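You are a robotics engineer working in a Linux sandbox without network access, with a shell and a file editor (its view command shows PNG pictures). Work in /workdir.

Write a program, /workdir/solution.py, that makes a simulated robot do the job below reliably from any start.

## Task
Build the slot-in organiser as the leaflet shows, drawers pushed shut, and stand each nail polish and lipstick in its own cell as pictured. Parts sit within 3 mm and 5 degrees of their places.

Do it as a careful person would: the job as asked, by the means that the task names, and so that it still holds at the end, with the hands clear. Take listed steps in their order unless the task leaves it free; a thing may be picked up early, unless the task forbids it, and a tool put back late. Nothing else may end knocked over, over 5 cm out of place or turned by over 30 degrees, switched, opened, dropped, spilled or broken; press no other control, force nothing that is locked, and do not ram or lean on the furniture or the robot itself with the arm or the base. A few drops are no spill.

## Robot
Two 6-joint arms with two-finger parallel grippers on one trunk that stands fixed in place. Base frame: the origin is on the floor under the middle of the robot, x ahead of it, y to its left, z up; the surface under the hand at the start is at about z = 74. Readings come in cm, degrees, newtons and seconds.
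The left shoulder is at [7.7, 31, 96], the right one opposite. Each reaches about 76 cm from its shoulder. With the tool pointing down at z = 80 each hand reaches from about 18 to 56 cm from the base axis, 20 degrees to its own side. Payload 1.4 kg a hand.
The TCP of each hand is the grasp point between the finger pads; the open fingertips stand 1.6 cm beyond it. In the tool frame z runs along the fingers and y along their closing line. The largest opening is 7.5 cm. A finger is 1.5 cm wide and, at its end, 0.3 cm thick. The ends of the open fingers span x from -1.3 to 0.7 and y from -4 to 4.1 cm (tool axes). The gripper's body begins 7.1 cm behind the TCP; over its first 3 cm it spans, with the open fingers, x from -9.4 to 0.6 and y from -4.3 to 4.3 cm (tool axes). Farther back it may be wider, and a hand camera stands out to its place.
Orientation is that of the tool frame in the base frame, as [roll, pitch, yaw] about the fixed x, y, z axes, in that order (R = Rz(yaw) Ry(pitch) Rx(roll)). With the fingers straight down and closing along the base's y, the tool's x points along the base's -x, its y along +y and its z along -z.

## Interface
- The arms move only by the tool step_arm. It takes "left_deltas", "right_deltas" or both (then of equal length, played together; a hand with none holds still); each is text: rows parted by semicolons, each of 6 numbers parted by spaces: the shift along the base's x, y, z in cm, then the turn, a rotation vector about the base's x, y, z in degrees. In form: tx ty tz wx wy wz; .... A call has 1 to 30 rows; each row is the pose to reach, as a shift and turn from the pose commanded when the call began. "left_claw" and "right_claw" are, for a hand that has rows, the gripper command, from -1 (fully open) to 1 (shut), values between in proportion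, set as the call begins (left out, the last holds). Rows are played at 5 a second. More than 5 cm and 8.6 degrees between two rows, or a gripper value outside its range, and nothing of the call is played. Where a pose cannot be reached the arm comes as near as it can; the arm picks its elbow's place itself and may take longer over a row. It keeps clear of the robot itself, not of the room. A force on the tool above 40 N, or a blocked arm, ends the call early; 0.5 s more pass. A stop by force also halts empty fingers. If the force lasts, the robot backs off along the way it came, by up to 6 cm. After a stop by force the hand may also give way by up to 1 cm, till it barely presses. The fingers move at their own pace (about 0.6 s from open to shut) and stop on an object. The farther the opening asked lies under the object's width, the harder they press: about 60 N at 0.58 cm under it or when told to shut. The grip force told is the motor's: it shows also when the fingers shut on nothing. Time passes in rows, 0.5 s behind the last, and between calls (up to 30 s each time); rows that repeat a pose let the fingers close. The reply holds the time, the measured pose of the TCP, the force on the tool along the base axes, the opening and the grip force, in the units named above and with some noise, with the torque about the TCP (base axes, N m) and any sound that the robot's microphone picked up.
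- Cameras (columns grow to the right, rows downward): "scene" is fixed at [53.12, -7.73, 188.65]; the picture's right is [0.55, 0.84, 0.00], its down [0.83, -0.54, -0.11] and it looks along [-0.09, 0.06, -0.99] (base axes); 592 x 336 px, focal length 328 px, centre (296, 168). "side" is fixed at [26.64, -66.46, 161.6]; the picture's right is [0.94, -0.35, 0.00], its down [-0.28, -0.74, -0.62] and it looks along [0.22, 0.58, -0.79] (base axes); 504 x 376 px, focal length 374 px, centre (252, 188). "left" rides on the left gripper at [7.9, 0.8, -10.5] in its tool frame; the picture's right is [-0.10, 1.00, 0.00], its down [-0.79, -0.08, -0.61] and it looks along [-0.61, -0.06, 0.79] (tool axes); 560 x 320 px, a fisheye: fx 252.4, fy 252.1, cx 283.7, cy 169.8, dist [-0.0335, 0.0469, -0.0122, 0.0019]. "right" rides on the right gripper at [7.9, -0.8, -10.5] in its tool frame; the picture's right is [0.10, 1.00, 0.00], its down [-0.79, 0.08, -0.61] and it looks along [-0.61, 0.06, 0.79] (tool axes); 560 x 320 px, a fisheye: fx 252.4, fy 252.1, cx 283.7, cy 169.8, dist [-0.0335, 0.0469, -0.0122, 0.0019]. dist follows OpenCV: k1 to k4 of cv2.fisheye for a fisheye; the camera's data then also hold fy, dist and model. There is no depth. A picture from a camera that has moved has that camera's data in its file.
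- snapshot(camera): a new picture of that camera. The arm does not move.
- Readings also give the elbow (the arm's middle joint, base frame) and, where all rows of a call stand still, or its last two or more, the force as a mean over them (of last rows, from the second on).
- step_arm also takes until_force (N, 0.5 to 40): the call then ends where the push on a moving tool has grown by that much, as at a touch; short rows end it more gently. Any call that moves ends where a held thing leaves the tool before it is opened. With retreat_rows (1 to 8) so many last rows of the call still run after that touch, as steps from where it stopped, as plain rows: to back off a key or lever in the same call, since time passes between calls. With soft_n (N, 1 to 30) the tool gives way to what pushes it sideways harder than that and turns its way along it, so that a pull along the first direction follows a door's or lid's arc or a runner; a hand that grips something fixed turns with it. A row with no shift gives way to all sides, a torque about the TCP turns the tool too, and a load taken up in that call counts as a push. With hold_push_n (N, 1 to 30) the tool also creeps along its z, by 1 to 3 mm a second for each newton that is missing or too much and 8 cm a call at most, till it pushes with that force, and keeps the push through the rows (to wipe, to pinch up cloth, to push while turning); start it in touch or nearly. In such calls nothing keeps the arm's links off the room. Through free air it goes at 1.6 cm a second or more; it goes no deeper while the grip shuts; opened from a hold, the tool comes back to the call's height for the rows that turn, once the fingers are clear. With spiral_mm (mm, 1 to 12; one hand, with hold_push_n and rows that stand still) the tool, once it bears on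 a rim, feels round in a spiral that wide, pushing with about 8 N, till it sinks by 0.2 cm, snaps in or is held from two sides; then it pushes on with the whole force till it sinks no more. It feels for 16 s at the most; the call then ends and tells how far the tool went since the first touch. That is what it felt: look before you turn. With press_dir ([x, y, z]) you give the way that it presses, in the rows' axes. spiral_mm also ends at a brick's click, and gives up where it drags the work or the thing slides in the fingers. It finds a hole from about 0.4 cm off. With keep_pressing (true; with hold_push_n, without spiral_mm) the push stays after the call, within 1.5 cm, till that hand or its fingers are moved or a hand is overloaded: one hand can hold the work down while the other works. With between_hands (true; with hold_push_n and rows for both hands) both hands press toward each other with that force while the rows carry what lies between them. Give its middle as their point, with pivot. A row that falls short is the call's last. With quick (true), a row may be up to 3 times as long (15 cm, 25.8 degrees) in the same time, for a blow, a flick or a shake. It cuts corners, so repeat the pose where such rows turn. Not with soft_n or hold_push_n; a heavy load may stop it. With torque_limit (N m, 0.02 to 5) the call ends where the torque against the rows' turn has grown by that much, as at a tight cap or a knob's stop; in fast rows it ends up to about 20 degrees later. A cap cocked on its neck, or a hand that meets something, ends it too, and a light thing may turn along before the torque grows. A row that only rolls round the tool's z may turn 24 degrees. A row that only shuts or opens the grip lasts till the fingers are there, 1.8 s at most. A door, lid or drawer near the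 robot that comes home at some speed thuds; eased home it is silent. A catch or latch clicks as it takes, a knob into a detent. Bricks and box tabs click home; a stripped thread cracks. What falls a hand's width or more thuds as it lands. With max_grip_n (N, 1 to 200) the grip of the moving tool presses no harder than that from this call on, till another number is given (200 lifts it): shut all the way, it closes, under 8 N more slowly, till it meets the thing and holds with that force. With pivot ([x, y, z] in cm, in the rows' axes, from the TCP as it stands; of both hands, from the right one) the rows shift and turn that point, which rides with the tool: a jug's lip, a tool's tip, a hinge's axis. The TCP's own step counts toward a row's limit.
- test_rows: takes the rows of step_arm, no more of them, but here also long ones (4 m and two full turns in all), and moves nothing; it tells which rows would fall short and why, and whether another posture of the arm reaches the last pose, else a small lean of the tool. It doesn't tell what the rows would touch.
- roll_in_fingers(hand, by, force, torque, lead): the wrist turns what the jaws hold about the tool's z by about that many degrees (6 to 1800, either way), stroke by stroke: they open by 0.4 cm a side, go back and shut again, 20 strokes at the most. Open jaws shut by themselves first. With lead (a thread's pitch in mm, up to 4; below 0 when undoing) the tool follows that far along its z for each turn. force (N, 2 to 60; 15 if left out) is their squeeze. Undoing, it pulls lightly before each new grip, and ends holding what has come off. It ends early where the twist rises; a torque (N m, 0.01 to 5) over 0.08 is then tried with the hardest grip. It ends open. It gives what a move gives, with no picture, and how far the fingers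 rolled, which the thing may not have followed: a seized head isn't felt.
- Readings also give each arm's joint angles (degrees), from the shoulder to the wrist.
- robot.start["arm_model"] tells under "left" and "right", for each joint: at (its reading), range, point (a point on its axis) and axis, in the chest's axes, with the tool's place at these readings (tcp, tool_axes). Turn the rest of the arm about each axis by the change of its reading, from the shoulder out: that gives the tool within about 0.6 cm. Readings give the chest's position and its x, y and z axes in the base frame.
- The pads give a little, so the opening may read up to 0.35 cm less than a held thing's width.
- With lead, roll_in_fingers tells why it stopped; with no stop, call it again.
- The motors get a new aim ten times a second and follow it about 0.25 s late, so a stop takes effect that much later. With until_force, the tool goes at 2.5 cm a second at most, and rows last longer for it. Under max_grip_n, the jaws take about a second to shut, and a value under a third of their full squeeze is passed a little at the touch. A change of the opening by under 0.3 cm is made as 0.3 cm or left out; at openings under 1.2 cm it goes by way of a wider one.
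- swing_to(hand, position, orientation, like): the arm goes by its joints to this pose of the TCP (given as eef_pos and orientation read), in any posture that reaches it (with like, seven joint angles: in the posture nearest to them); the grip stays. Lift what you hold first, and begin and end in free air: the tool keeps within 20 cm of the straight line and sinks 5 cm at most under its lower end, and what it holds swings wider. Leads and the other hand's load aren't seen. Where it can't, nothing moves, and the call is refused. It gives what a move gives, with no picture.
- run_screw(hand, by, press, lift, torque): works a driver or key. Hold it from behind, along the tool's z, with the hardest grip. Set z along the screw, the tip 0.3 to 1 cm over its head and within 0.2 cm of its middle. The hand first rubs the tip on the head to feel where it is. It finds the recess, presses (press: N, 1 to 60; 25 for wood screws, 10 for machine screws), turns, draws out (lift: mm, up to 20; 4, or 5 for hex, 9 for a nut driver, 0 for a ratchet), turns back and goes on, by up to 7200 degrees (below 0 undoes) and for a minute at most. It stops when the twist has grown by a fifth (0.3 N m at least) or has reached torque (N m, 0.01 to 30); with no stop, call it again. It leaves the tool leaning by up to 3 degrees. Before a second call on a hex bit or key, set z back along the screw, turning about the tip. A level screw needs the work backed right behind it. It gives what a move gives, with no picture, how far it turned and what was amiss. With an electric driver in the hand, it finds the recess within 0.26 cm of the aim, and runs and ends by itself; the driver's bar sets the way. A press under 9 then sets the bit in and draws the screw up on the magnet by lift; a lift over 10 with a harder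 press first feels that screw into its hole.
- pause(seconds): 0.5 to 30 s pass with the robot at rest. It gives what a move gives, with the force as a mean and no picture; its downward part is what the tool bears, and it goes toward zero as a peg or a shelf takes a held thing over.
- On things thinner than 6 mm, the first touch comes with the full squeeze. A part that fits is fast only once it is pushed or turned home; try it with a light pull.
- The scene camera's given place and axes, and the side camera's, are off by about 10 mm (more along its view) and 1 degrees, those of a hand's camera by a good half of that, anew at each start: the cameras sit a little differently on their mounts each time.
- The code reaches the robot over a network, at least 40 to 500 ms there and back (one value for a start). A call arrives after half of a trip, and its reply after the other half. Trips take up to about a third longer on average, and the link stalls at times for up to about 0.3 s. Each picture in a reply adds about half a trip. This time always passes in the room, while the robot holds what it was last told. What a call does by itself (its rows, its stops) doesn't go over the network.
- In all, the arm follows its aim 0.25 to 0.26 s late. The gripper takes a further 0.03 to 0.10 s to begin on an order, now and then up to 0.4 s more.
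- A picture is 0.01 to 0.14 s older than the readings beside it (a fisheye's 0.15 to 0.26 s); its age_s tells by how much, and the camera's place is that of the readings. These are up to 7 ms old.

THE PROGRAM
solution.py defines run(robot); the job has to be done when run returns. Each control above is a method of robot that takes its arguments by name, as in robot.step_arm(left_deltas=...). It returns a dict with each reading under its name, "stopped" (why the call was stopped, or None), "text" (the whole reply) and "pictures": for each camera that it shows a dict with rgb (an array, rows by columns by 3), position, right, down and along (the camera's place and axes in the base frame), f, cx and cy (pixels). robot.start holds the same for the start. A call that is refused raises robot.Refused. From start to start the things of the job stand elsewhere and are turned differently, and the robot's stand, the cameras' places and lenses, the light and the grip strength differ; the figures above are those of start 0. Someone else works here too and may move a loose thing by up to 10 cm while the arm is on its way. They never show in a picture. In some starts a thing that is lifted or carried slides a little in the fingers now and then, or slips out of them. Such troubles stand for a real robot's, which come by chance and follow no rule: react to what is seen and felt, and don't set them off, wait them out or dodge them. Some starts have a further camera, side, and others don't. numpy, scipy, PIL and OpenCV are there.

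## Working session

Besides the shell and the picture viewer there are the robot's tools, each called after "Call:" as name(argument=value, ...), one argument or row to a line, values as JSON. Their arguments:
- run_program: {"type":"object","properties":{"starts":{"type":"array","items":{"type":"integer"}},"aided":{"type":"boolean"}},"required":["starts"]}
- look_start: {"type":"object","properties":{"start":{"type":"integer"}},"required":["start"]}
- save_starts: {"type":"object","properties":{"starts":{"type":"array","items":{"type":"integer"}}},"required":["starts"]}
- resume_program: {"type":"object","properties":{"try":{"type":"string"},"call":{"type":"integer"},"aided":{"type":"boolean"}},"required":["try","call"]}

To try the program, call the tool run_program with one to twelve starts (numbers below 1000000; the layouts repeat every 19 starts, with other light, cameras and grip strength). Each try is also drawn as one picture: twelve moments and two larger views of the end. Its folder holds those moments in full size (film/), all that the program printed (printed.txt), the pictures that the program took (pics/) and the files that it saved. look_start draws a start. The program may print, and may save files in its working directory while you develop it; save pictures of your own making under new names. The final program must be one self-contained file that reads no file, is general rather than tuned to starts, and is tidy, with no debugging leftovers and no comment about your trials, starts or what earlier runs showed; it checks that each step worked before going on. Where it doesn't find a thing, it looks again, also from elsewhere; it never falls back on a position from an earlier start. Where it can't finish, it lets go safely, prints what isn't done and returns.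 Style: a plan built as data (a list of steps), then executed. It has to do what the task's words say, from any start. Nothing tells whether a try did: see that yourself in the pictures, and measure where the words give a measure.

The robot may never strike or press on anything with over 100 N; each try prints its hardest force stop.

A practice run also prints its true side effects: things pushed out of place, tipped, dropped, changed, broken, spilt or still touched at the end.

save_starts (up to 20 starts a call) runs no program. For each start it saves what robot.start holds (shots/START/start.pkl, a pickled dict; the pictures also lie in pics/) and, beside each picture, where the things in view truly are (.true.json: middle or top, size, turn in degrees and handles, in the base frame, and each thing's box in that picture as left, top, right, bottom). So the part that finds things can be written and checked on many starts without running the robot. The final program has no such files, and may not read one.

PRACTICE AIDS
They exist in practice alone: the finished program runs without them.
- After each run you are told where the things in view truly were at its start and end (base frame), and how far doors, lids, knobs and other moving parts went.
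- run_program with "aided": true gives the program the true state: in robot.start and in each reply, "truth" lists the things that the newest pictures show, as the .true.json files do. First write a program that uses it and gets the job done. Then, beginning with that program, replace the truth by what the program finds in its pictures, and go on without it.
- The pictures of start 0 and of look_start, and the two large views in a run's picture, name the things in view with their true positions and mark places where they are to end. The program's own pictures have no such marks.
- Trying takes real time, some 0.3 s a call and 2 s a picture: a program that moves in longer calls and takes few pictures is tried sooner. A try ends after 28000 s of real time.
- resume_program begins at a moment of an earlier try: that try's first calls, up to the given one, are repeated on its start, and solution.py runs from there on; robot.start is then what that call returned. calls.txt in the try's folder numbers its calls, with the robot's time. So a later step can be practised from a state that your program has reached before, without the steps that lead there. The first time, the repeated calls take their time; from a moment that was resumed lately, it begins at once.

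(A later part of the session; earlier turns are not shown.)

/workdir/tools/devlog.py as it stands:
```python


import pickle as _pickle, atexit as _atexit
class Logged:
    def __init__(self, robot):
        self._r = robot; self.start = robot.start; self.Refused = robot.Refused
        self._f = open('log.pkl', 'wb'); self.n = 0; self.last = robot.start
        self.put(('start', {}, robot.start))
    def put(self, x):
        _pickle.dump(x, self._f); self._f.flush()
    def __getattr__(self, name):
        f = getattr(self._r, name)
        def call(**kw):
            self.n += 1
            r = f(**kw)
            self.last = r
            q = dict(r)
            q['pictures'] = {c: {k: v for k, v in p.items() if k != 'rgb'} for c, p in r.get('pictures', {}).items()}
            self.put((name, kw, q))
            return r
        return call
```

```bash
cd /workdir; cat src/30_shapes*
```

```text
# ----------------------------------------------------------------------------------------------
# Shapes of the parts. Each part's origin is the middle of its underside; x runs along it.
# ----------------------------------------------------------------------------------------------


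# Kinds of edge: against whatever lies behind, round a face that is brighter than what adjoins it, round a black cap.
OUTER, BRIGHT, CAP = range(3)


def box(x0, x1, y0, y1, z0, z1):
    return np.array([[min(x0, x1), min(y0, y1), min(z0, z1)], [max(x0, x1), max(y0, y1), max(z0, z1)]], float)


def slab(length, width, z0, z1, x=0.0, y=0.0):
    return box(x - length / 2, x + length / 2, y - width / 2, y + width / 2, z0, z1)


def corners(b):
    return np.array(list(itertools.product(*b.T)))


class Solid:
    """Boxes with boxes cut out of them; knows its outer edges as short pieces, and what it hides."""

    def __init__(self, material, boxes, cuts=(), rounded=0.0, plain=(), spacing=0.25):
        self.material = material
        self.skin = np.vstack([corners(b) for b in boxes])
        every = np.array(list(boxes) + list(cuts))
        grid = [np.unique(every[:, :, a].round(4)) for a in range(3)]
        middles = np.stack(np.meshgrid(*[(g[1:] + g[:-1]) / 2 for g in grid], indexing="ij"), -1)
        full = np.zeros(middles.shape[:3], bool)
        for index, b in enumerate(every):
            full[((middles > b[0]) & (middles < b[1])).all(-1)] = index < len(boxes)
        self.boxes = np.array(list(self._merged(grid, full)) + list(plain))
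        self.hull = np.array([self.boxes[:, 0].min(0), self.boxes[:, 1].max(0)])
        pieces = np.concatenate(list(self._edges(grid, np.pad(full, 1), spacing)))
        for b in boxes if rounded else ():
            off = np.abs(np.abs(pieces[:, :2] - b[:, :2].mean(0)) - (b[1, :2] - b[0, :2]) / 2)
            level = (pieces[:, 2] > b[0, 2] - 1e-3) & (pieces[:, 2] < b[1, 2] + 1e-3)
            pieces = pieces[~((off < rounded).all(1) & level)]
        if material == "dark":
            pieces = pieces[(np.abs(pieces[:, :2]) > self.hull[1, :2] - 0.01).any(1)]
        self.pieces = pieces

    @staticmethod
    def _merged(grid, full):
        left = full.copy()
        while left.any():
            low = np.argwhere(left)[0]
            high = low + 1
            for a in range(3):
                while high[a] < full.shape[a]:
                    wider = high + (np.arange(3) == a)
                    if not full[tuple(map(slice, low, wider))].all():
                        break
                    high = wider
            left[tuple(map(slice, low, high))] = False
            yield [[grid[a][low[a]] for a in range(3)], [grid[a][high[a]] for a in range(3)]]

    @staticmethod
    def _edges(grid, full, spacing):
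        axes = np.eye(3)
        for a, b, c in ((0, 1, 2), (1, 2, 0), (2, 0, 1)):
            cells = full.transpose(a, b, c)
            for j, k, db, dc in itertools.product(range(len(grid[b])), range(len(grid[c])), (0, 1), (0, 1)):
                round_line = cells[1:-1, j:j + 2, k:k + 2]
                runs, _ = ndimage.label((round_line.sum((1, 2)) == 1) & round_line[:, db, dc])
                for (run,) in ndimage.find_objects(runs):
                    start, end = grid[a][run.start], grid[a][run.stop]
                    count = max(1, round((end - start - 0.2) / spacing))
                    along = start + 0.1 + (np.arange(count) + 0.5) / count * (end - start - 0.2)
                    points = along[:, None] * axes[a] + grid[b][j] * axes[b] + grid[c][k] * axes[c]
                    rest = np.r_[axes[a], (1 - 2 * db) * axes[b], (1 - 2 * dc) * axes[c]]
                    yield np.c_[points, np.tile(rest, (count, 1))]

    def outline(self, eye):
        """Edge pieces facing the eye: points, directions, outward directions, ways into the brighter face, kinds."""
        p, t, n1, n2 = np.split(self.pieces, 4, axis=1)
        sight = unit(eye - p)
        c1, c2 = (n1 * sight).sum(1), (n2 * sight).sum(1)
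        first = np.where((c1 > 0) & (c2 > 0), n1[:, 2] + 0.1 * c1 > n2[:, 2] + 0.1 * c2, c1 > c2)
        inward = -np.where(first[:, None], n2, n1)
        crease = (c1 > 0) & (c2 > 0)
        keep = (np.maximum(c1, c2) > 0) & ~(crease & (np.abs(t[:, 2]) > 0.5) & (np.minimum(c1, c2) < 0.15))
        keep &= ~crease | (self.material != "dark")
        bright = crease | (self.material in ("white", "rose")) & (np.where(first, n1[:, 2], n2[:, 2]) > 0.5)
        return p[keep], t[keep], (n1 + n2)[keep], inward[keep], np.where(bright, BRIGHT, OUTER)[keep]

    def hides(self, eye, points):
        """Which points lie behind the part as seen from the eye (all in the part's axes)."""
        way = points - eye
        way = 1 / np.where(np.abs(way) < 1e-9, 1e-9, way)
        hidden = self._hit(self.hull[None], eye, way)
        if hidden.any():
            hidden[hidden] = self._hit(self.boxes, eye, way[hidden])
        return hidden

    @staticmethod
    def _hit(boxes, eye, reciprocal):
        a = (boxes[None, :, 0] - eye) * reciprocal[:, None]
        b = (boxes[None, :, 1] - eye) * reciprocal[:, None]
        enter, leave = np.minimum(a, b).max(-1), np.maximum(a, b).min(-1)
        return ((enter < leave) & (enter < 1) & (leave > 0)).any(1)


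class Round:
    """A stack of upright cylinders, each given as (radius, z from, z to, whether it has the part's colour), on a
    foot of its own radius."""

    def __init__(self, material, foot, *drums):
        self.material, self.foot, self.drums = material, foot, drums
        self.boxes = np.array([slab(2 * r, 2 * r, z0, z1) for r, z0, z1, _ in drums])
        self.hull = np.array([self.boxes[:, 0].min(0), self.boxes[:, 1].max(0)])
        radius, z0, z1, _ = drums[0]
        self.skin = np.array([(radius * math.cos(a), radius * math.sin(a), z)
                              for a in np.arange(12) * math.pi / 6 for z in (z0, z1)])

    def outline(self, eye):
        """As for a solid: the two flanks of each cylinder, the rim of its top and the near rim of the foot.
        The near rim of a black cap does not show."""
        pieces, bearing, far = [], math.atan2(eye[1], eye[0]), math.hypot(eye[0], eye[1])
        for radius, z0, z1, coloured in self.drums:
            seen = math.acos(min(1.0, radius / max(far, 1e-6)))
            for angle in (bearing - seen, bearing + seen) if seen else ():
                out = np.array([math.cos(angle), math.sin(angle), 0])
                pieces += [np.r_[radius * out + z * UP, UP, out, -out, not coloured]
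                           for z in np.arange(z0 + 0.15, z1 - 0.1, 0.2)]
            for angle in np.arange(0, 2 * math.pi, 0.2 / radius):
                out = np.array([math.cos(angle), math.sin(angle), 0])
                near = bool(abs(wrap((angle - bearing) / RAD)) * RAD < seen)
                top, foot = (radius * out + z1 * UP, out + UP), (self.foot * out + 0.05 * UP, out - UP)
                for point, way in [top] * (coloured or not near) + [foot] * (coloured and near):
                    pieces.append(np.r_[point, np.cross(UP, out), way, -out, not coloured])
        pieces = np.array(pieces).reshape(-1, 13)
        return (*np.split(pieces[:, :12], 4, axis=1), np.where(pieces[:, 12], CAP, OUTER))

    def hides(self, eye, points):
        """As for a solid; the rounded foot hides nothing."""
        way, hidden = points - eye, np.zeros(len(points), bool)
        a, b = (way[:, :2] ** 2).sum(1) + 1e-12, way[:, :2] @ eye[:2]
        rise = np.where(np.abs(way[:, 2]) < 1e-9, 1e-9, way[:, 2])
        for radius, z0, z1, _ in self.drums:
            z0 = max(z0, 1.0)
            root = np.sqrt(np.maximum(b * b - a * (eye[:2] @ eye[:2] - radius**2), 0))
            low, high = (z0 - eye[2]) / rise, (z1 - eye[2]) / rise
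            enter = np.maximum((-b - root) / a, np.minimum(low, high))
            leave = np.minimum((-b + root) / a, np.maximum(low, high))
            hidden |= (enter < leave) & (enter < 1) & (leave > 0)
        return hidden


BASE_TOP, GROOVE_FLOOR, GROOVE_X, GROOVE_Y, SIDE_Y, SLOT = 1.6, 0.8, 8.9, 3.7, 0.1, 0.65
DECK_FLOOR, DECK_TOP, CELL_X, NOTCH = 1.0, 3.4, 4.4, 0.46


def grooves(z0, z1):
    return [slab(20.26, SLOT, z0, z1, y=GROOVE_Y)] + [slab(SLOT, 9.86, z0, z1, s * GROOVE_X, SIDE_Y) for s in (-1, 1)]


BASE = Solid("wood", [slab(21.4, 11.6, 0, BASE_TOP)], grooves(GROOVE_FLOOR, BASE_TOP), 0.5,
             plain=[box(-0.2, 0.2, -4.6, 3.2, BASE_TOP, 2.0)])
DECK = Solid("wood", [slab(21.4, 11.6, 0, DECK_FLOOR), slab(18.8, 9.4, DECK_FLOOR, DECK_TOP)],
             [slab(17.2, 7.8, DECK_FLOOR, DECK_TOP), slab(17.8, NOTCH, DECK_FLOOR, DECK_TOP)]
             + [slab(NOTCH, 8.4, DECK_FLOOR, DECK_TOP, i * CELL_X) for i in (-1, 0, 1)], 0.5)
BUILT = Solid("wood", [slab(21.4, 11.6, 0, BASE_TOP), slab(21.4, 11.6, 6.2, 7.2), slab(18.8, 9.4, 7.2, 9.6)],
              [slab(17.2, 7.8, 7.2, 9.6)], 0.5)
BACK = Solid("white", [slab(20.2, 0.6, 0, 6)], [slab(SLOT, 0.6, 3, 6, s * GROOVE_X) for s in (-1, 1)])
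SIDE = Solid("white", [slab(9.8, 0.6, 0, 6)], [slab(SLOT, 0.6, 0, 3, GROOVE_Y - SIDE_Y)])
LONG = Solid("white", [slab(17.7, 0.4, 0, 3)], [slab(NOTCH, 0.4, 1.5, 3, i * CELL_X) for i in (-1, 0, 1)])
SHORT = Solid("white", [slab(8.3, 0.4, 0, 3)], [slab(NOTCH, 0.4, 0, 1.5)])
DRAWER = Solid("rose", [box(-4.1, 4.1, -3.32, 4.9, 0, 4.4)], [box(-3.8, 3.8, -3.02, 4.6, 0.3, 4.4)], 0.15,
               plain=[box(-0.7, 0.7, -4.9, -3.32, 1.5, 2.9)])
POLISH, LIPSTICK = [1.22, (1.53, 0, 3.45, True), (0.71, 4.5, 7.85, False)], [1.03, (1.1, 0, 7.4, True)]

# The rack is a tray with a rail for each flat part: the part's shape and its place along and across the tray.
TRAY_FLOOR, RAIL = 0.5, 0.8
RAILS = {"back panel": (BACK, 0, 12.25), "left side": (SIDE, -6.3, 7.85), "right side": (SIDE, 6.3, 7.85),
         "long divider": (LONG, 0, 3.45), "left divider": (SHORT, -6, -0.75), "right divider": (SHORT, 6, -0.75),
         "middle divider": (SHORT, 0, -4.95)}


def tray(rails=()):
    ribs = [slab(1.2 * shape.hull[1, 0], 0.3, TRAY_FLOOR, TRAY_FLOOR + RAIL, x, y + side * (shape.hull[1, 1] + 0.25))
            for shape, x, y in rails for side in (-1, 1)]
    return Solid("dark", [slab(26, 32, 0, 1)], [slab(25.2, 31.2, TRAY_FLOOR, 1)], 1.5, ribs, 0.5)


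TRAY, RACK = tray(), tray(RAILS.values())

# The cells as the leaflet shows them from above, knobs at the bottom: the back row and the front row, from the left.
POLISHES = [colour + " polish" for colour in ("teal", "yellow", "blue", "green")]
LIPSTICKS = [colour + " lipstick" for colour in ("red", "pink", "purple", "orange")]
DRAWERS = ["first drawer", "second drawer"]
SHAPES = {"rack": RACK, "tray": TRAY, "deck": DECK, "base": BASE, **{name: DRAWER for name in DRAWERS},
          **{name: rail[0] for name, rail in RAILS.items()},
          **{name: Round(name.split()[0], *POLISH) for name in POLISHES},
          **{name: Round(name.split()[0], *LIPSTICK) for name in LIPSTICKS}}

# Where each part belongs: the part that carries it, and its pose on that part.
DECK_GROOVE, CELL_Y, CELLS = 0.6, 2.05, (-6.55, -2.2, 2.2, 6.55)
PLACES = {"back panel": ("base", flat(0, GROOVE_Y, GROOVE_FLOOR, 0)),
          "left side": ("base", flat(-GROOVE_X, SIDE_Y, GROOVE_FLOOR, 90)),
          "right side": ("base", flat(GROOVE_X, SIDE_Y, GROOVE_FLOOR, 90)),
          "deck": ("base", shift(z=GROOVE_FLOOR + 6 - DECK_GROOVE)),
          "first drawer": ("base", shift(-4.39, -1.5, BASE_TOP)),
          "second drawer": ("base", shift(4.39, -1.5, BASE_TOP)),
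          "long divider": ("deck", shift(z=DECK_FLOOR)),
          "left divider": ("deck", flat(-CELL_X, 0, DECK_FLOOR, 90)),
          "right divider": ("deck", flat(CELL_X, 0, DECK_FLOOR, 90)),
          "middle divider": ("deck", flat(0, 0, DECK_FLOOR, 90)),
          **{name: ("deck", shift(x, CELL_Y, DECK_FLOOR)) for name, x in zip(POLISHES, CELLS)},
          **{name: ("deck", shift(x, -CELL_Y, DECK_FLOOR)) for name, x in zip(LIPSTICKS, CELLS)}}
```

```bash
cd /workdir; cat exp/go.py; cat tools/go.py tools/log.sh tools/final.py tools/ed.py; sed -n 1,60p tools/mock.py; ls st st/2
```

```text
_regroup0=regroup
def regroup(w,trouble):
    print('F',NOW[0],*NOW[1].things,'c%d'%w.robot.n,str(trouble)[:70]); dev('FAILED',trouble); mark(w,'f%d_%d'%(NOW[0],NOW[2])); NOW[2]+=1
    dev('##',NOW[0],NOW[1].action.__name__,*NOW[1].things,NOW[2])
    return _regroup0(w,trouble)
NOW=[0,None,0]
def run(robot):
    import traceback
    global ATTEMPTS
    robot=Logged(robot); ATTEMPTS=TRIES
    if STATE: robot.n=CALL; w=undump(robot,STATE)
    else: w=World(robot)
    for k,s in list(enumerate(PLAN))[FIRST:LAST]:
        NOW[:]=k,s,0; dev('##',k,s.action.__name__,*s.things,0)
        try:
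            if k==FIRST and TROUBLE: regroup(w,Lost(w[TROUBLE]) if TROUBLE in w.things else Failed(TROUBLE))
            carry_out(w,s)
        except Failed as e: print('GAVE UP',k,e); dev('FAILED',e); mark(w,'end'); return
        except Exception: print(traceback.format_exc()[-700:]); mark(w,'end'); return
        mark(w,str(k+1))
    print('done to',LAST)
"""go.py LAST TRIES [run_dir tag] : dev build that runs PLAN[tag:LAST]"""
import os,sys,subprocess,re
last,tries=int(sys.argv[1]),int(sys.argv[2]); call,state,first=0,'',0
if len(sys.argv)>3:
    call,state=open('/workdir/runs/%s/state_%s.txt'%(sys.argv[3],sys.argv[4])).read().split('\n'); t=sys.argv[4]
    first=1 if t=='survey' else int(re.findall(r'\d+',t)[0])
open('/workdir/exp/state.py','w').write('STATE=%r\nCALL,FIRST,LAST,TRIES=%s,%d,%d,%d\nTROUBLE=%r\n'%(state,call,first,last,tries,os.environ.get('TROUBLE')))
subprocess.run(['python3','/workdir/tools/build.py','/workdir/exp/state.py','/workdir/exp/go.py']+sys.argv[5:]); print('call',call)
#!/bin/bash
# log.sh run step [all] : the dev log of one step, without plain moves unless asked
d=/workdir/runs/$1
awk -v s="$2" '/^## /{on=($2==s)} on' $d/dev.txt | if [ -n "$3" ]; then cat; else grep -v '^    c[0-9]* .*/[0-9]*$'; fi | sed 's/ | \(\([a-z]* [0-9.]*\/[0-9]* *\)\{1,3\}\)\([a-z]* [0-9.]*\/[0-9]* *\)*/ | \1/' | cut -c1-200
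"""final.py run... : true offsets of the parts from their places, from the last truths of an aided run"""
import sys
runs=sys.argv[1:]
exec(open('/workdir/tools/st.py').read())
for run in runs:
    L=load('/workdir/runs/'+run); tag=sorted(int(os.path.basename(p)[6:-4]) for p in glob.glob('/workdir/runs/%s/state_[0-9]*.txt'%run))[-1]
    w=state(run,str(tag)); last={}
    for x in L:
        if len(x)>2 and isinstance(x[2],dict):
            for t in truth_list(x[2]):
                if 'centre' in t: last[t['name']]=t
    d=last['top deck']; D=flat(*d['centre'][:2],0,d['yaw'])
    if abs(wrap(d['yaw']-yaw_of(w['deck'].T)))>90: D=D@turn(z=180)
    out=[]
    for n in POLISHES+LIPSTICKS:
        t=last.get(n.replace(' polish',' nail polish'))
        if not t: out.append('%s (%+.0f,%+.0f)'%(n[:3],*10*(w[n].at[:3,3]-PLACES[n][1][:3,3])[:2])); continue
        e=(apply(inv(D),t['centre'])-PLACES[n][1][:3,3])[:2]
        m=(w[n].at[:3,3]-PLACES[n][1][:3,3])[:2] if w[n].on else [9,9]
        out.append('%s %+.0f,%+.0f(%+.0f,%+.0f)'%(n[:3],*10*e,*10*np.array(m)))
    print(run,tag,' '.join(out))
def sub(f,a,b):
    f='/workdir/'+f; s=open(f).read(); assert s.count(a)==1,(f,s.count(a),a); open(f,'w').write(s.replace(a,b))
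def between(f,a,b,new):
    """replaces from the start of a up to the start of b (b=None: end)"""
    f='/workdir/'+f; s=open(f).read(); assert s.count(a)==1,(f,s.count(a),a); i=s.index(a); j=len(s) if b is None else s.index(b,i+1)
    open(f,'w').write(s[:i]+new+s[j:])
"""mock.py state_file... : plays the plan with ideal kinematics and no pictures"""
import sys,os,time,traceback,glob
sys.path.insert(0,'/workdir/tools')
os.makedirs('/tmp/mock%d'%os.getpid(),exist_ok=True)
files=[os.path.abspath(f) for f in sys.argv[1:] if not f.startswith('-')]; V='-v' in sys.argv
os.chdir('/tmp/mock%d'%os.getpid())
for _f in sorted(glob.glob('/workdir/src/*.py'))+['/workdir/tools/devlog.py','/workdir/tools/devkit.py']: exec(compile(open(_f).read(),_f,'exec'))
class Rb: n=0; t=0; pics=0
def play(self,arm,readings,push=(0,0,0),spot=(0,0,0),rest=0,claw=None,nudges=()):
    sl=arm.slack(np.array(readings)).min()
    if sl<-0.05: note('UNREACHABLE %.1f'%sl)
    for T in [arm.aim]+list(readings): pass
    gap=between_arms(self,arm,[arm.true(T) for T in readings[::2]]).min()
    if gap<4: note('ARMS %.1f'%gap)
    g=min(self.gaps(arm.balls(arm.true(T),arm.opening),[x for x in self.known() if x.name==getattr(self,'target',None)]).min() for T in readings)
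    if g<0.05: note('HAND %.1f'%g)
    arm.aim=arm.read=readings[-1]; arm.joints=arm.solve(arm.read)[0]
    self.robot.n+=1; self.robot.t+=0.2*(len(readings)+rest)+0.8
def grip(self,arm,opening):
    arm.opening=opening or (GRASPS[self[self.target].shape].width if self.target else 0)
    if not opening and NOW[0]=='push_shut': arm.opening=0.0
class Seen:
    def adopt(s): return s
    def sure(s,*a,**k): return True
def look(self,arms,things,**k):
    self.robot.pics+=len(arms); NOW[2]=max(NOW[2],len(arms)); return Seen()
World.play,World.grip,World.look=play,grip,look
_reach=reach_for
def reach_for(world,arm,thing,grip,**k):
    world.target=thing.name; note('%s:%s'%(arm.name[0],short(thing.name)),1); return _reach(world,arm,thing,grip,**k)
NOW=['',[],0]
def note(s,plain=0):
    if not plain: s='<%s@%s>'%(s,next(fr.name for fr in traceback.extract_stack()[::-1] if fr.name not in('note','play','move','glide','relax')))
    if s not in NOW[1] or plain: NOW[1].append(s)
for fn in files:
    w=undump(Rb(),open(fn).read().split('\n')[1]); out=[]; t0=time.process_time(); w.target=None
    for k,s in list(enumerate(PLAN))[1:]:
        NOW[:]=s.action.__name__,[],0; t=time.process_time()
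        try: s.action(w,*map(w.things.get,s.things))
        except Failed as e: out.append('FAILED %d %s %s %s'%(k,s.things,NOW[1],e)); open('/workdir/v/mock_fail.txt','w').write('0\n'+dump(w)); break
        if s.action is choose_site: NOW[1].append('site(%.0f,%.0f|%.0f) pull %.1f'%(*w.site[:2,3],yaw_of(w.site),apart(w.rack_near,w.rack_home)[0]))
        if s.action is fit_in and NOW[2]<2: NOW[1].append('alone')
        if V or any(x[0] in '<sa' for x in NOW[1]) or len(NOW[1])>1: out.append('%d:'%k+' '.join(NOW[1])+(' %.0fs'%(time.process_time()-t) if V else ''))
    print(fn.split('/')[-2],'calls',w.robot.n,'pics',w.robot.pics,'t %.0f cpu %.0f'%(w.robot.t,time.process_time()-t0),' | '.join(out),flush=True)
st:
0
1
10
11
12
13
14
15
16
17
18
2
3
4
5
6
7
8
9

st/2:
s.txt
```

```bash
cd /workdir; cat tools/st.py; cat tools/devkit.py | head -120; python3 tools/final.py 026_start15 026_start18 026_start2
```

```text
"""helpers to load a dumped state"""
import sys,os,glob
sys.path.insert(0,'/workdir/tools'); os.makedirs('/tmp/st',exist_ok=True); os.chdir('/tmp/st')
for _f in sorted(glob.glob('/workdir/src/*.py'))+['/workdir/tools/devlog.py','/workdir/tools/devkit.py']: exec(compile(open(_f).read(),_f,'exec'))
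class Rb: n=0; last={}
def state(run,tag): return undump(Rb(),open('/workdir/runs/'+run+'/state_%s.txt'%tag).read().split('\n')[1])
from rl import load,picfiles,getpic
def pics(run,*ns):
    D='/workdir/runs/'+run; L=load(D); F=picfiles(D,L); out={}
    for n in ns: out[L[n][1]['camera']]=Picture(getpic(D,L,n,F))
    return out
def relook(w,run,ns,things):
    P=pics(run,*ns); d={}
    for cam,p in P.items():
        a=getattr(w,cam); p.balance(np.median(w.tints[cam],0)); a.read=p.T@inv(a.given_mount); d[a]=p
    return Sight(w,d,things)
def show(s): print(' '.join('%s%s'%(a.name[0],f(offset(a.T,s.nodes[a].T))) for a in s.views),'|',' '.join('%s %.2f/%d'%(short(x.name),*s.alone[x]) for x in s.things if s.alone[x][1]>3))

np.set_printoptions(precision=2,suppress=True,linewidth=190)
import time as _time, base64 as _b64, zlib as _zlib
_log=open('dev.txt','w')
def dev(*a):
    print(*a,file=_log,flush=True)
def overlay(fit,view,sc=2):
    im=cv2.resize(np.clip(view.what.rgb,0,255).astype(np.uint8)[:,:,::-1],None,fx=sc,fy=sc,interpolation=cv2.INTER_CUBIC)
    for e in fit.edges:
        if e.view is not view: continue
        d,s=e.nearest(0.8); px=view.what.project(apply(inv(view.T)@e.body.T,e.p))
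        for q,dd,ss in zip(px,d,s):
            cv2.circle(im,tuple(np.rint(((q+.5)*sc-.5)*16).astype(int).tolist()),14,(0,200,0) if abs(dd)<1 and ss>.2 else (0,0,255),-1,cv2.LINE_AA,4)
    return im[::-1,::-1].copy() if view.what.fisheye else im
def short(n): return ''.join(x[:3] for x in n.split())
def f(v,p=2): return '['+' '.join('%.*f'%(p if i<3 else 1,x) for i,x in enumerate(np.ravel(v)))+']'
_fit0=Sight.fit
def _fit(self):
    t=_time.process_time(); _fit0(self); t=_time.process_time()-t; n=self.world.robot.n
    try:
        cv2.imwrite('L%04d%s.jpg'%(n,'w'*(self.wider>1)),np.vstack([overlay(self.last,v) for v in self.views.values()]),[1,85])
    except Exception as e: dev('overlay',e)
    dev('  L%d%s %.1fs'%(n,'w'*(self.wider>1),t),' '.join('%s%s'%(a.name[0],f(offset(a.T,self.nodes[a].T))) for a in self.views),'|',' '.join('%s %.2f/%d'%(short(x.name),*self.alone[x]) for x in self.things if self.alone[x][1]>3),
        *[' grip'+f(offset(x.at,inv(self.nodes[x.on].T)@self.nodes[x].T)) for x in self.things if isinstance(x.on,Arm)])
    tr=truth_list(self.world.robot.last); out=[]
    for x in self.things[:2]:
        c=apply(self.nodes[x].T,x.middle); key=x.name.split()[-1].replace('side','side panel') if 'back' not in x.name else 'back'
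        cand=[t for t in tr if key in t['name'] and 'centre' in t]
        if cand:
            t=min(cand,key=lambda t:np.linalg.norm(c-t['centre'])); T=self.nodes[x].T
            out.append('%s err%s yaw %.1f/%.0f tilt %.1f/%s'%(short(x.name),f(c-t['centre']),yaw_of(T),t.get('yaw',0),tilt_of(T),t.get('tilt')))
    if out: dev('     truth',' '.join(out))
    return self
Sight.fit=_fit
_work0=work_in
def work_in(world,arm,seat,turned,stroke):
    x=arm.holds
    try: _work0(world,arm,seat,turned,stroke)
    finally:
        P=inv(seat)@x.T@inv(turned); dev('   stroke spot',f(apply(P,stroke.spot)-stroke.spot),'want',f(apply(stroke.at,stroke.spot)-stroke.spot),'rot',f(rotvec(P[:3,:3]),1),'want',f(rotvec(stroke.at[:3,:3]),1))
def truth_list(r):
    t=r.get('truth',[]); return t['things'] if isinstance(t,dict) else t
_send0=World._send
def _send(self,a,rows,claw):
    try: _send0(self,a,rows,claw)
    finally:
        r=self.robot.last
        extra=[l[:110] for l in r['text'].split('\n') if l and not l.startswith(('time_s','left_','right_','chest','left joints','right joints'))]
        dev('    c%d t%.0f %s n%d at%s off%s F%s w%.2f/%.0f'%(self.robot.n,r['time_s'],a.name[0],len(rows),f(a.read[:3,3],1),f(np.r_[a.read[:3,3]-a.aim[:3,3],rotvec(a.read[:3,:3]@a.aim[:3,:3].T)]),f(a.force,0),a.opening,a.squeeze),*extra)
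World._send=_send
_find0=Search.find
def _find(self,thing,*a,**k):
    r=_find0(self,thing,*a,**k); dev('  find',thing.name,r and '%.2f %s yaw %.0f tilt %.0f'%(r[0],f(r[1][:3,3],1),yaw_of(r[1]),tilt_of(r[1]))); return r
Search.find=_find
_facing0=Search.facing
def _facing(self,thing,T):
    r=_facing0(self,thing,T); dev('  facing',thing.name,'%.0f %.2f'%(yaw_of(T),r)); return r
Search.facing=_facing
def dump(w):
    nm=lambda x:x and x.name
    d=dict(things={x.name:{k:(nm(v) if k=='on' else v) for k,v in x.__dict__.items() if k not in('shape','balls','weight','middle')} for x in w.things.values()},
       arms={a.name:{k:(nm(v) if k=='holds' else v) for k,v in a.__dict__.items() if k!='lens'} for a in w.arms},
       fx=[(x.shape.boxes,x.at) for x in w.fixtures],rest={k:v for k,v in w.__dict__.items() if k not in('robot','left','right','arms','things','fixtures')})
    return _b64.b64encode(_zlib.compress(_pickle.dumps(d))).decode()
def undump(robot,s):
    d=_pickle.loads(_zlib.decompress(_b64.b64decode(s))); w=World.__new__(World); w.robot=robot; w.__dict__.update(d['rest'])
    w.things={n:Thing(n,sh) for n,sh in SHAPES.items()}; w.left,w.right=w.arms=[Arm.__new__(Arm),Arm.__new__(Arm)]
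    by={**w.things,'left':w.left,'right':w.right,None:None}
    for n,v in d['things'].items(): w.things[n].__dict__.update(v,on=by[v['on']])
    for n,v in d['arms'].items(): by[n].__dict__.update(v,holds=by[v['holds']])
    w.fixtures=[]
    for h,T in d['fx']: w.fixtures.append(Thing('fixture',Solid('white',list(np.reshape(h,(-1,2,3))),spacing=9))); w.fixtures[-1].put(None,T,np.zeros(6))
    return w
def mark(w,tag):
    open('state_%s.txt'%tag,'w').write('%d\n%s'%(w.robot.n,dump(w))); dev('== %s call %d cpu %.0f'%(tag,w.robot.n,_time.process_time()))

_misfit0=misfit
def misfit(thing,T):
    r=_misfit0(thing,T); dev('   misfit %.2f'%r,f(offset(T,thing.T))); return r
_learn0=Arm.learn
def _learn(self,true,cov):
    far=apart(self.seen_at,self.read); e=self.error; _learn0(self,true,cov)
    print(self.name[0],*np.r_[far,self.solve(self.read)[0],self.error,self.error-e].round(2),file=_errs,flush=True)
Arm.learn=_learn; _errs=open('errs.txt','w')
026_start15 26 tea +3,-3(+3,-1) yel +3,+1(+3,+1) blu +5,+2(+5,+1) gre -2,-1(-1,-1) red -2,-3(-3,-2) pin (+1,-1) pur (-0,-2) ora (+0,-1)
026_start18 26 tea +4,-2(+4,-2) yel +5,-1(+3,-1) blu +5,-1(+2,-2) gre +4,-2(+1,-2) red -1,+1(-1,-0) pin (+2,-1) pur (+1,-1) ora (-1,-0)
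026_start2 26 tea +5,-4(+4,-3) yel +5,-3(+4,-4) blu +4,+1(+3,-0) gre +5,-1(+4,-2) red +0,+0(+1,-1) pin (+1,-1) pur (+4,-2) ora (+5,-2)
```

```bash
cd /workdir; ls shots | head -30; cat tools/mont.py; python3 tools/mont.py v/m.png 1 3 0 shots/1/pics/000_scene.png shots/16/pics/000_scene.png shots/5/pics/000_scene.png shots/13/pics/000_scene.png shots/12/pics/000_scene.png shots/14/pics/000_scene.png
```

```text
0
1
10
11
12
13
14
15
16
17
18
2
3
4
5
6
7
8
9
import sys,cv2,numpy as np
# usage: mont.py out scale cols rot files...
out,sc,cols,rot=sys.argv[1],float(sys.argv[2]),int(sys.argv[3]),int(sys.argv[4])
ims=[]
for f in sys.argv[5:]:
    im=cv2.imread(f)
    if im is None: continue
    if rot: im=im[::-1,::-1].copy()
    im=cv2.resize(im,None,fx=sc,fy=sc,interpolation=cv2.INTER_CUBIC if sc>1 else cv2.INTER_AREA)
    cv2.putText(im,f.split('/')[-1][:-4],(5,18),0,0.55,(0,255,255),2)
    ims.append(im)
H=max(i.shape[0] for i in ims);W=max(i.shape[1] for i in ims)
ims=[np.pad(i,((0,H-i.shape[0]),(0,W-i.shape[1]),(0,0))) for i in ims]
while len(ims)%cols: ims.append(ims[0]*0)
cv2.imwrite(out,np.vstack([np.hstack(ims[i:i+cols]) for i in range(0,len(ims),cols)]))
```

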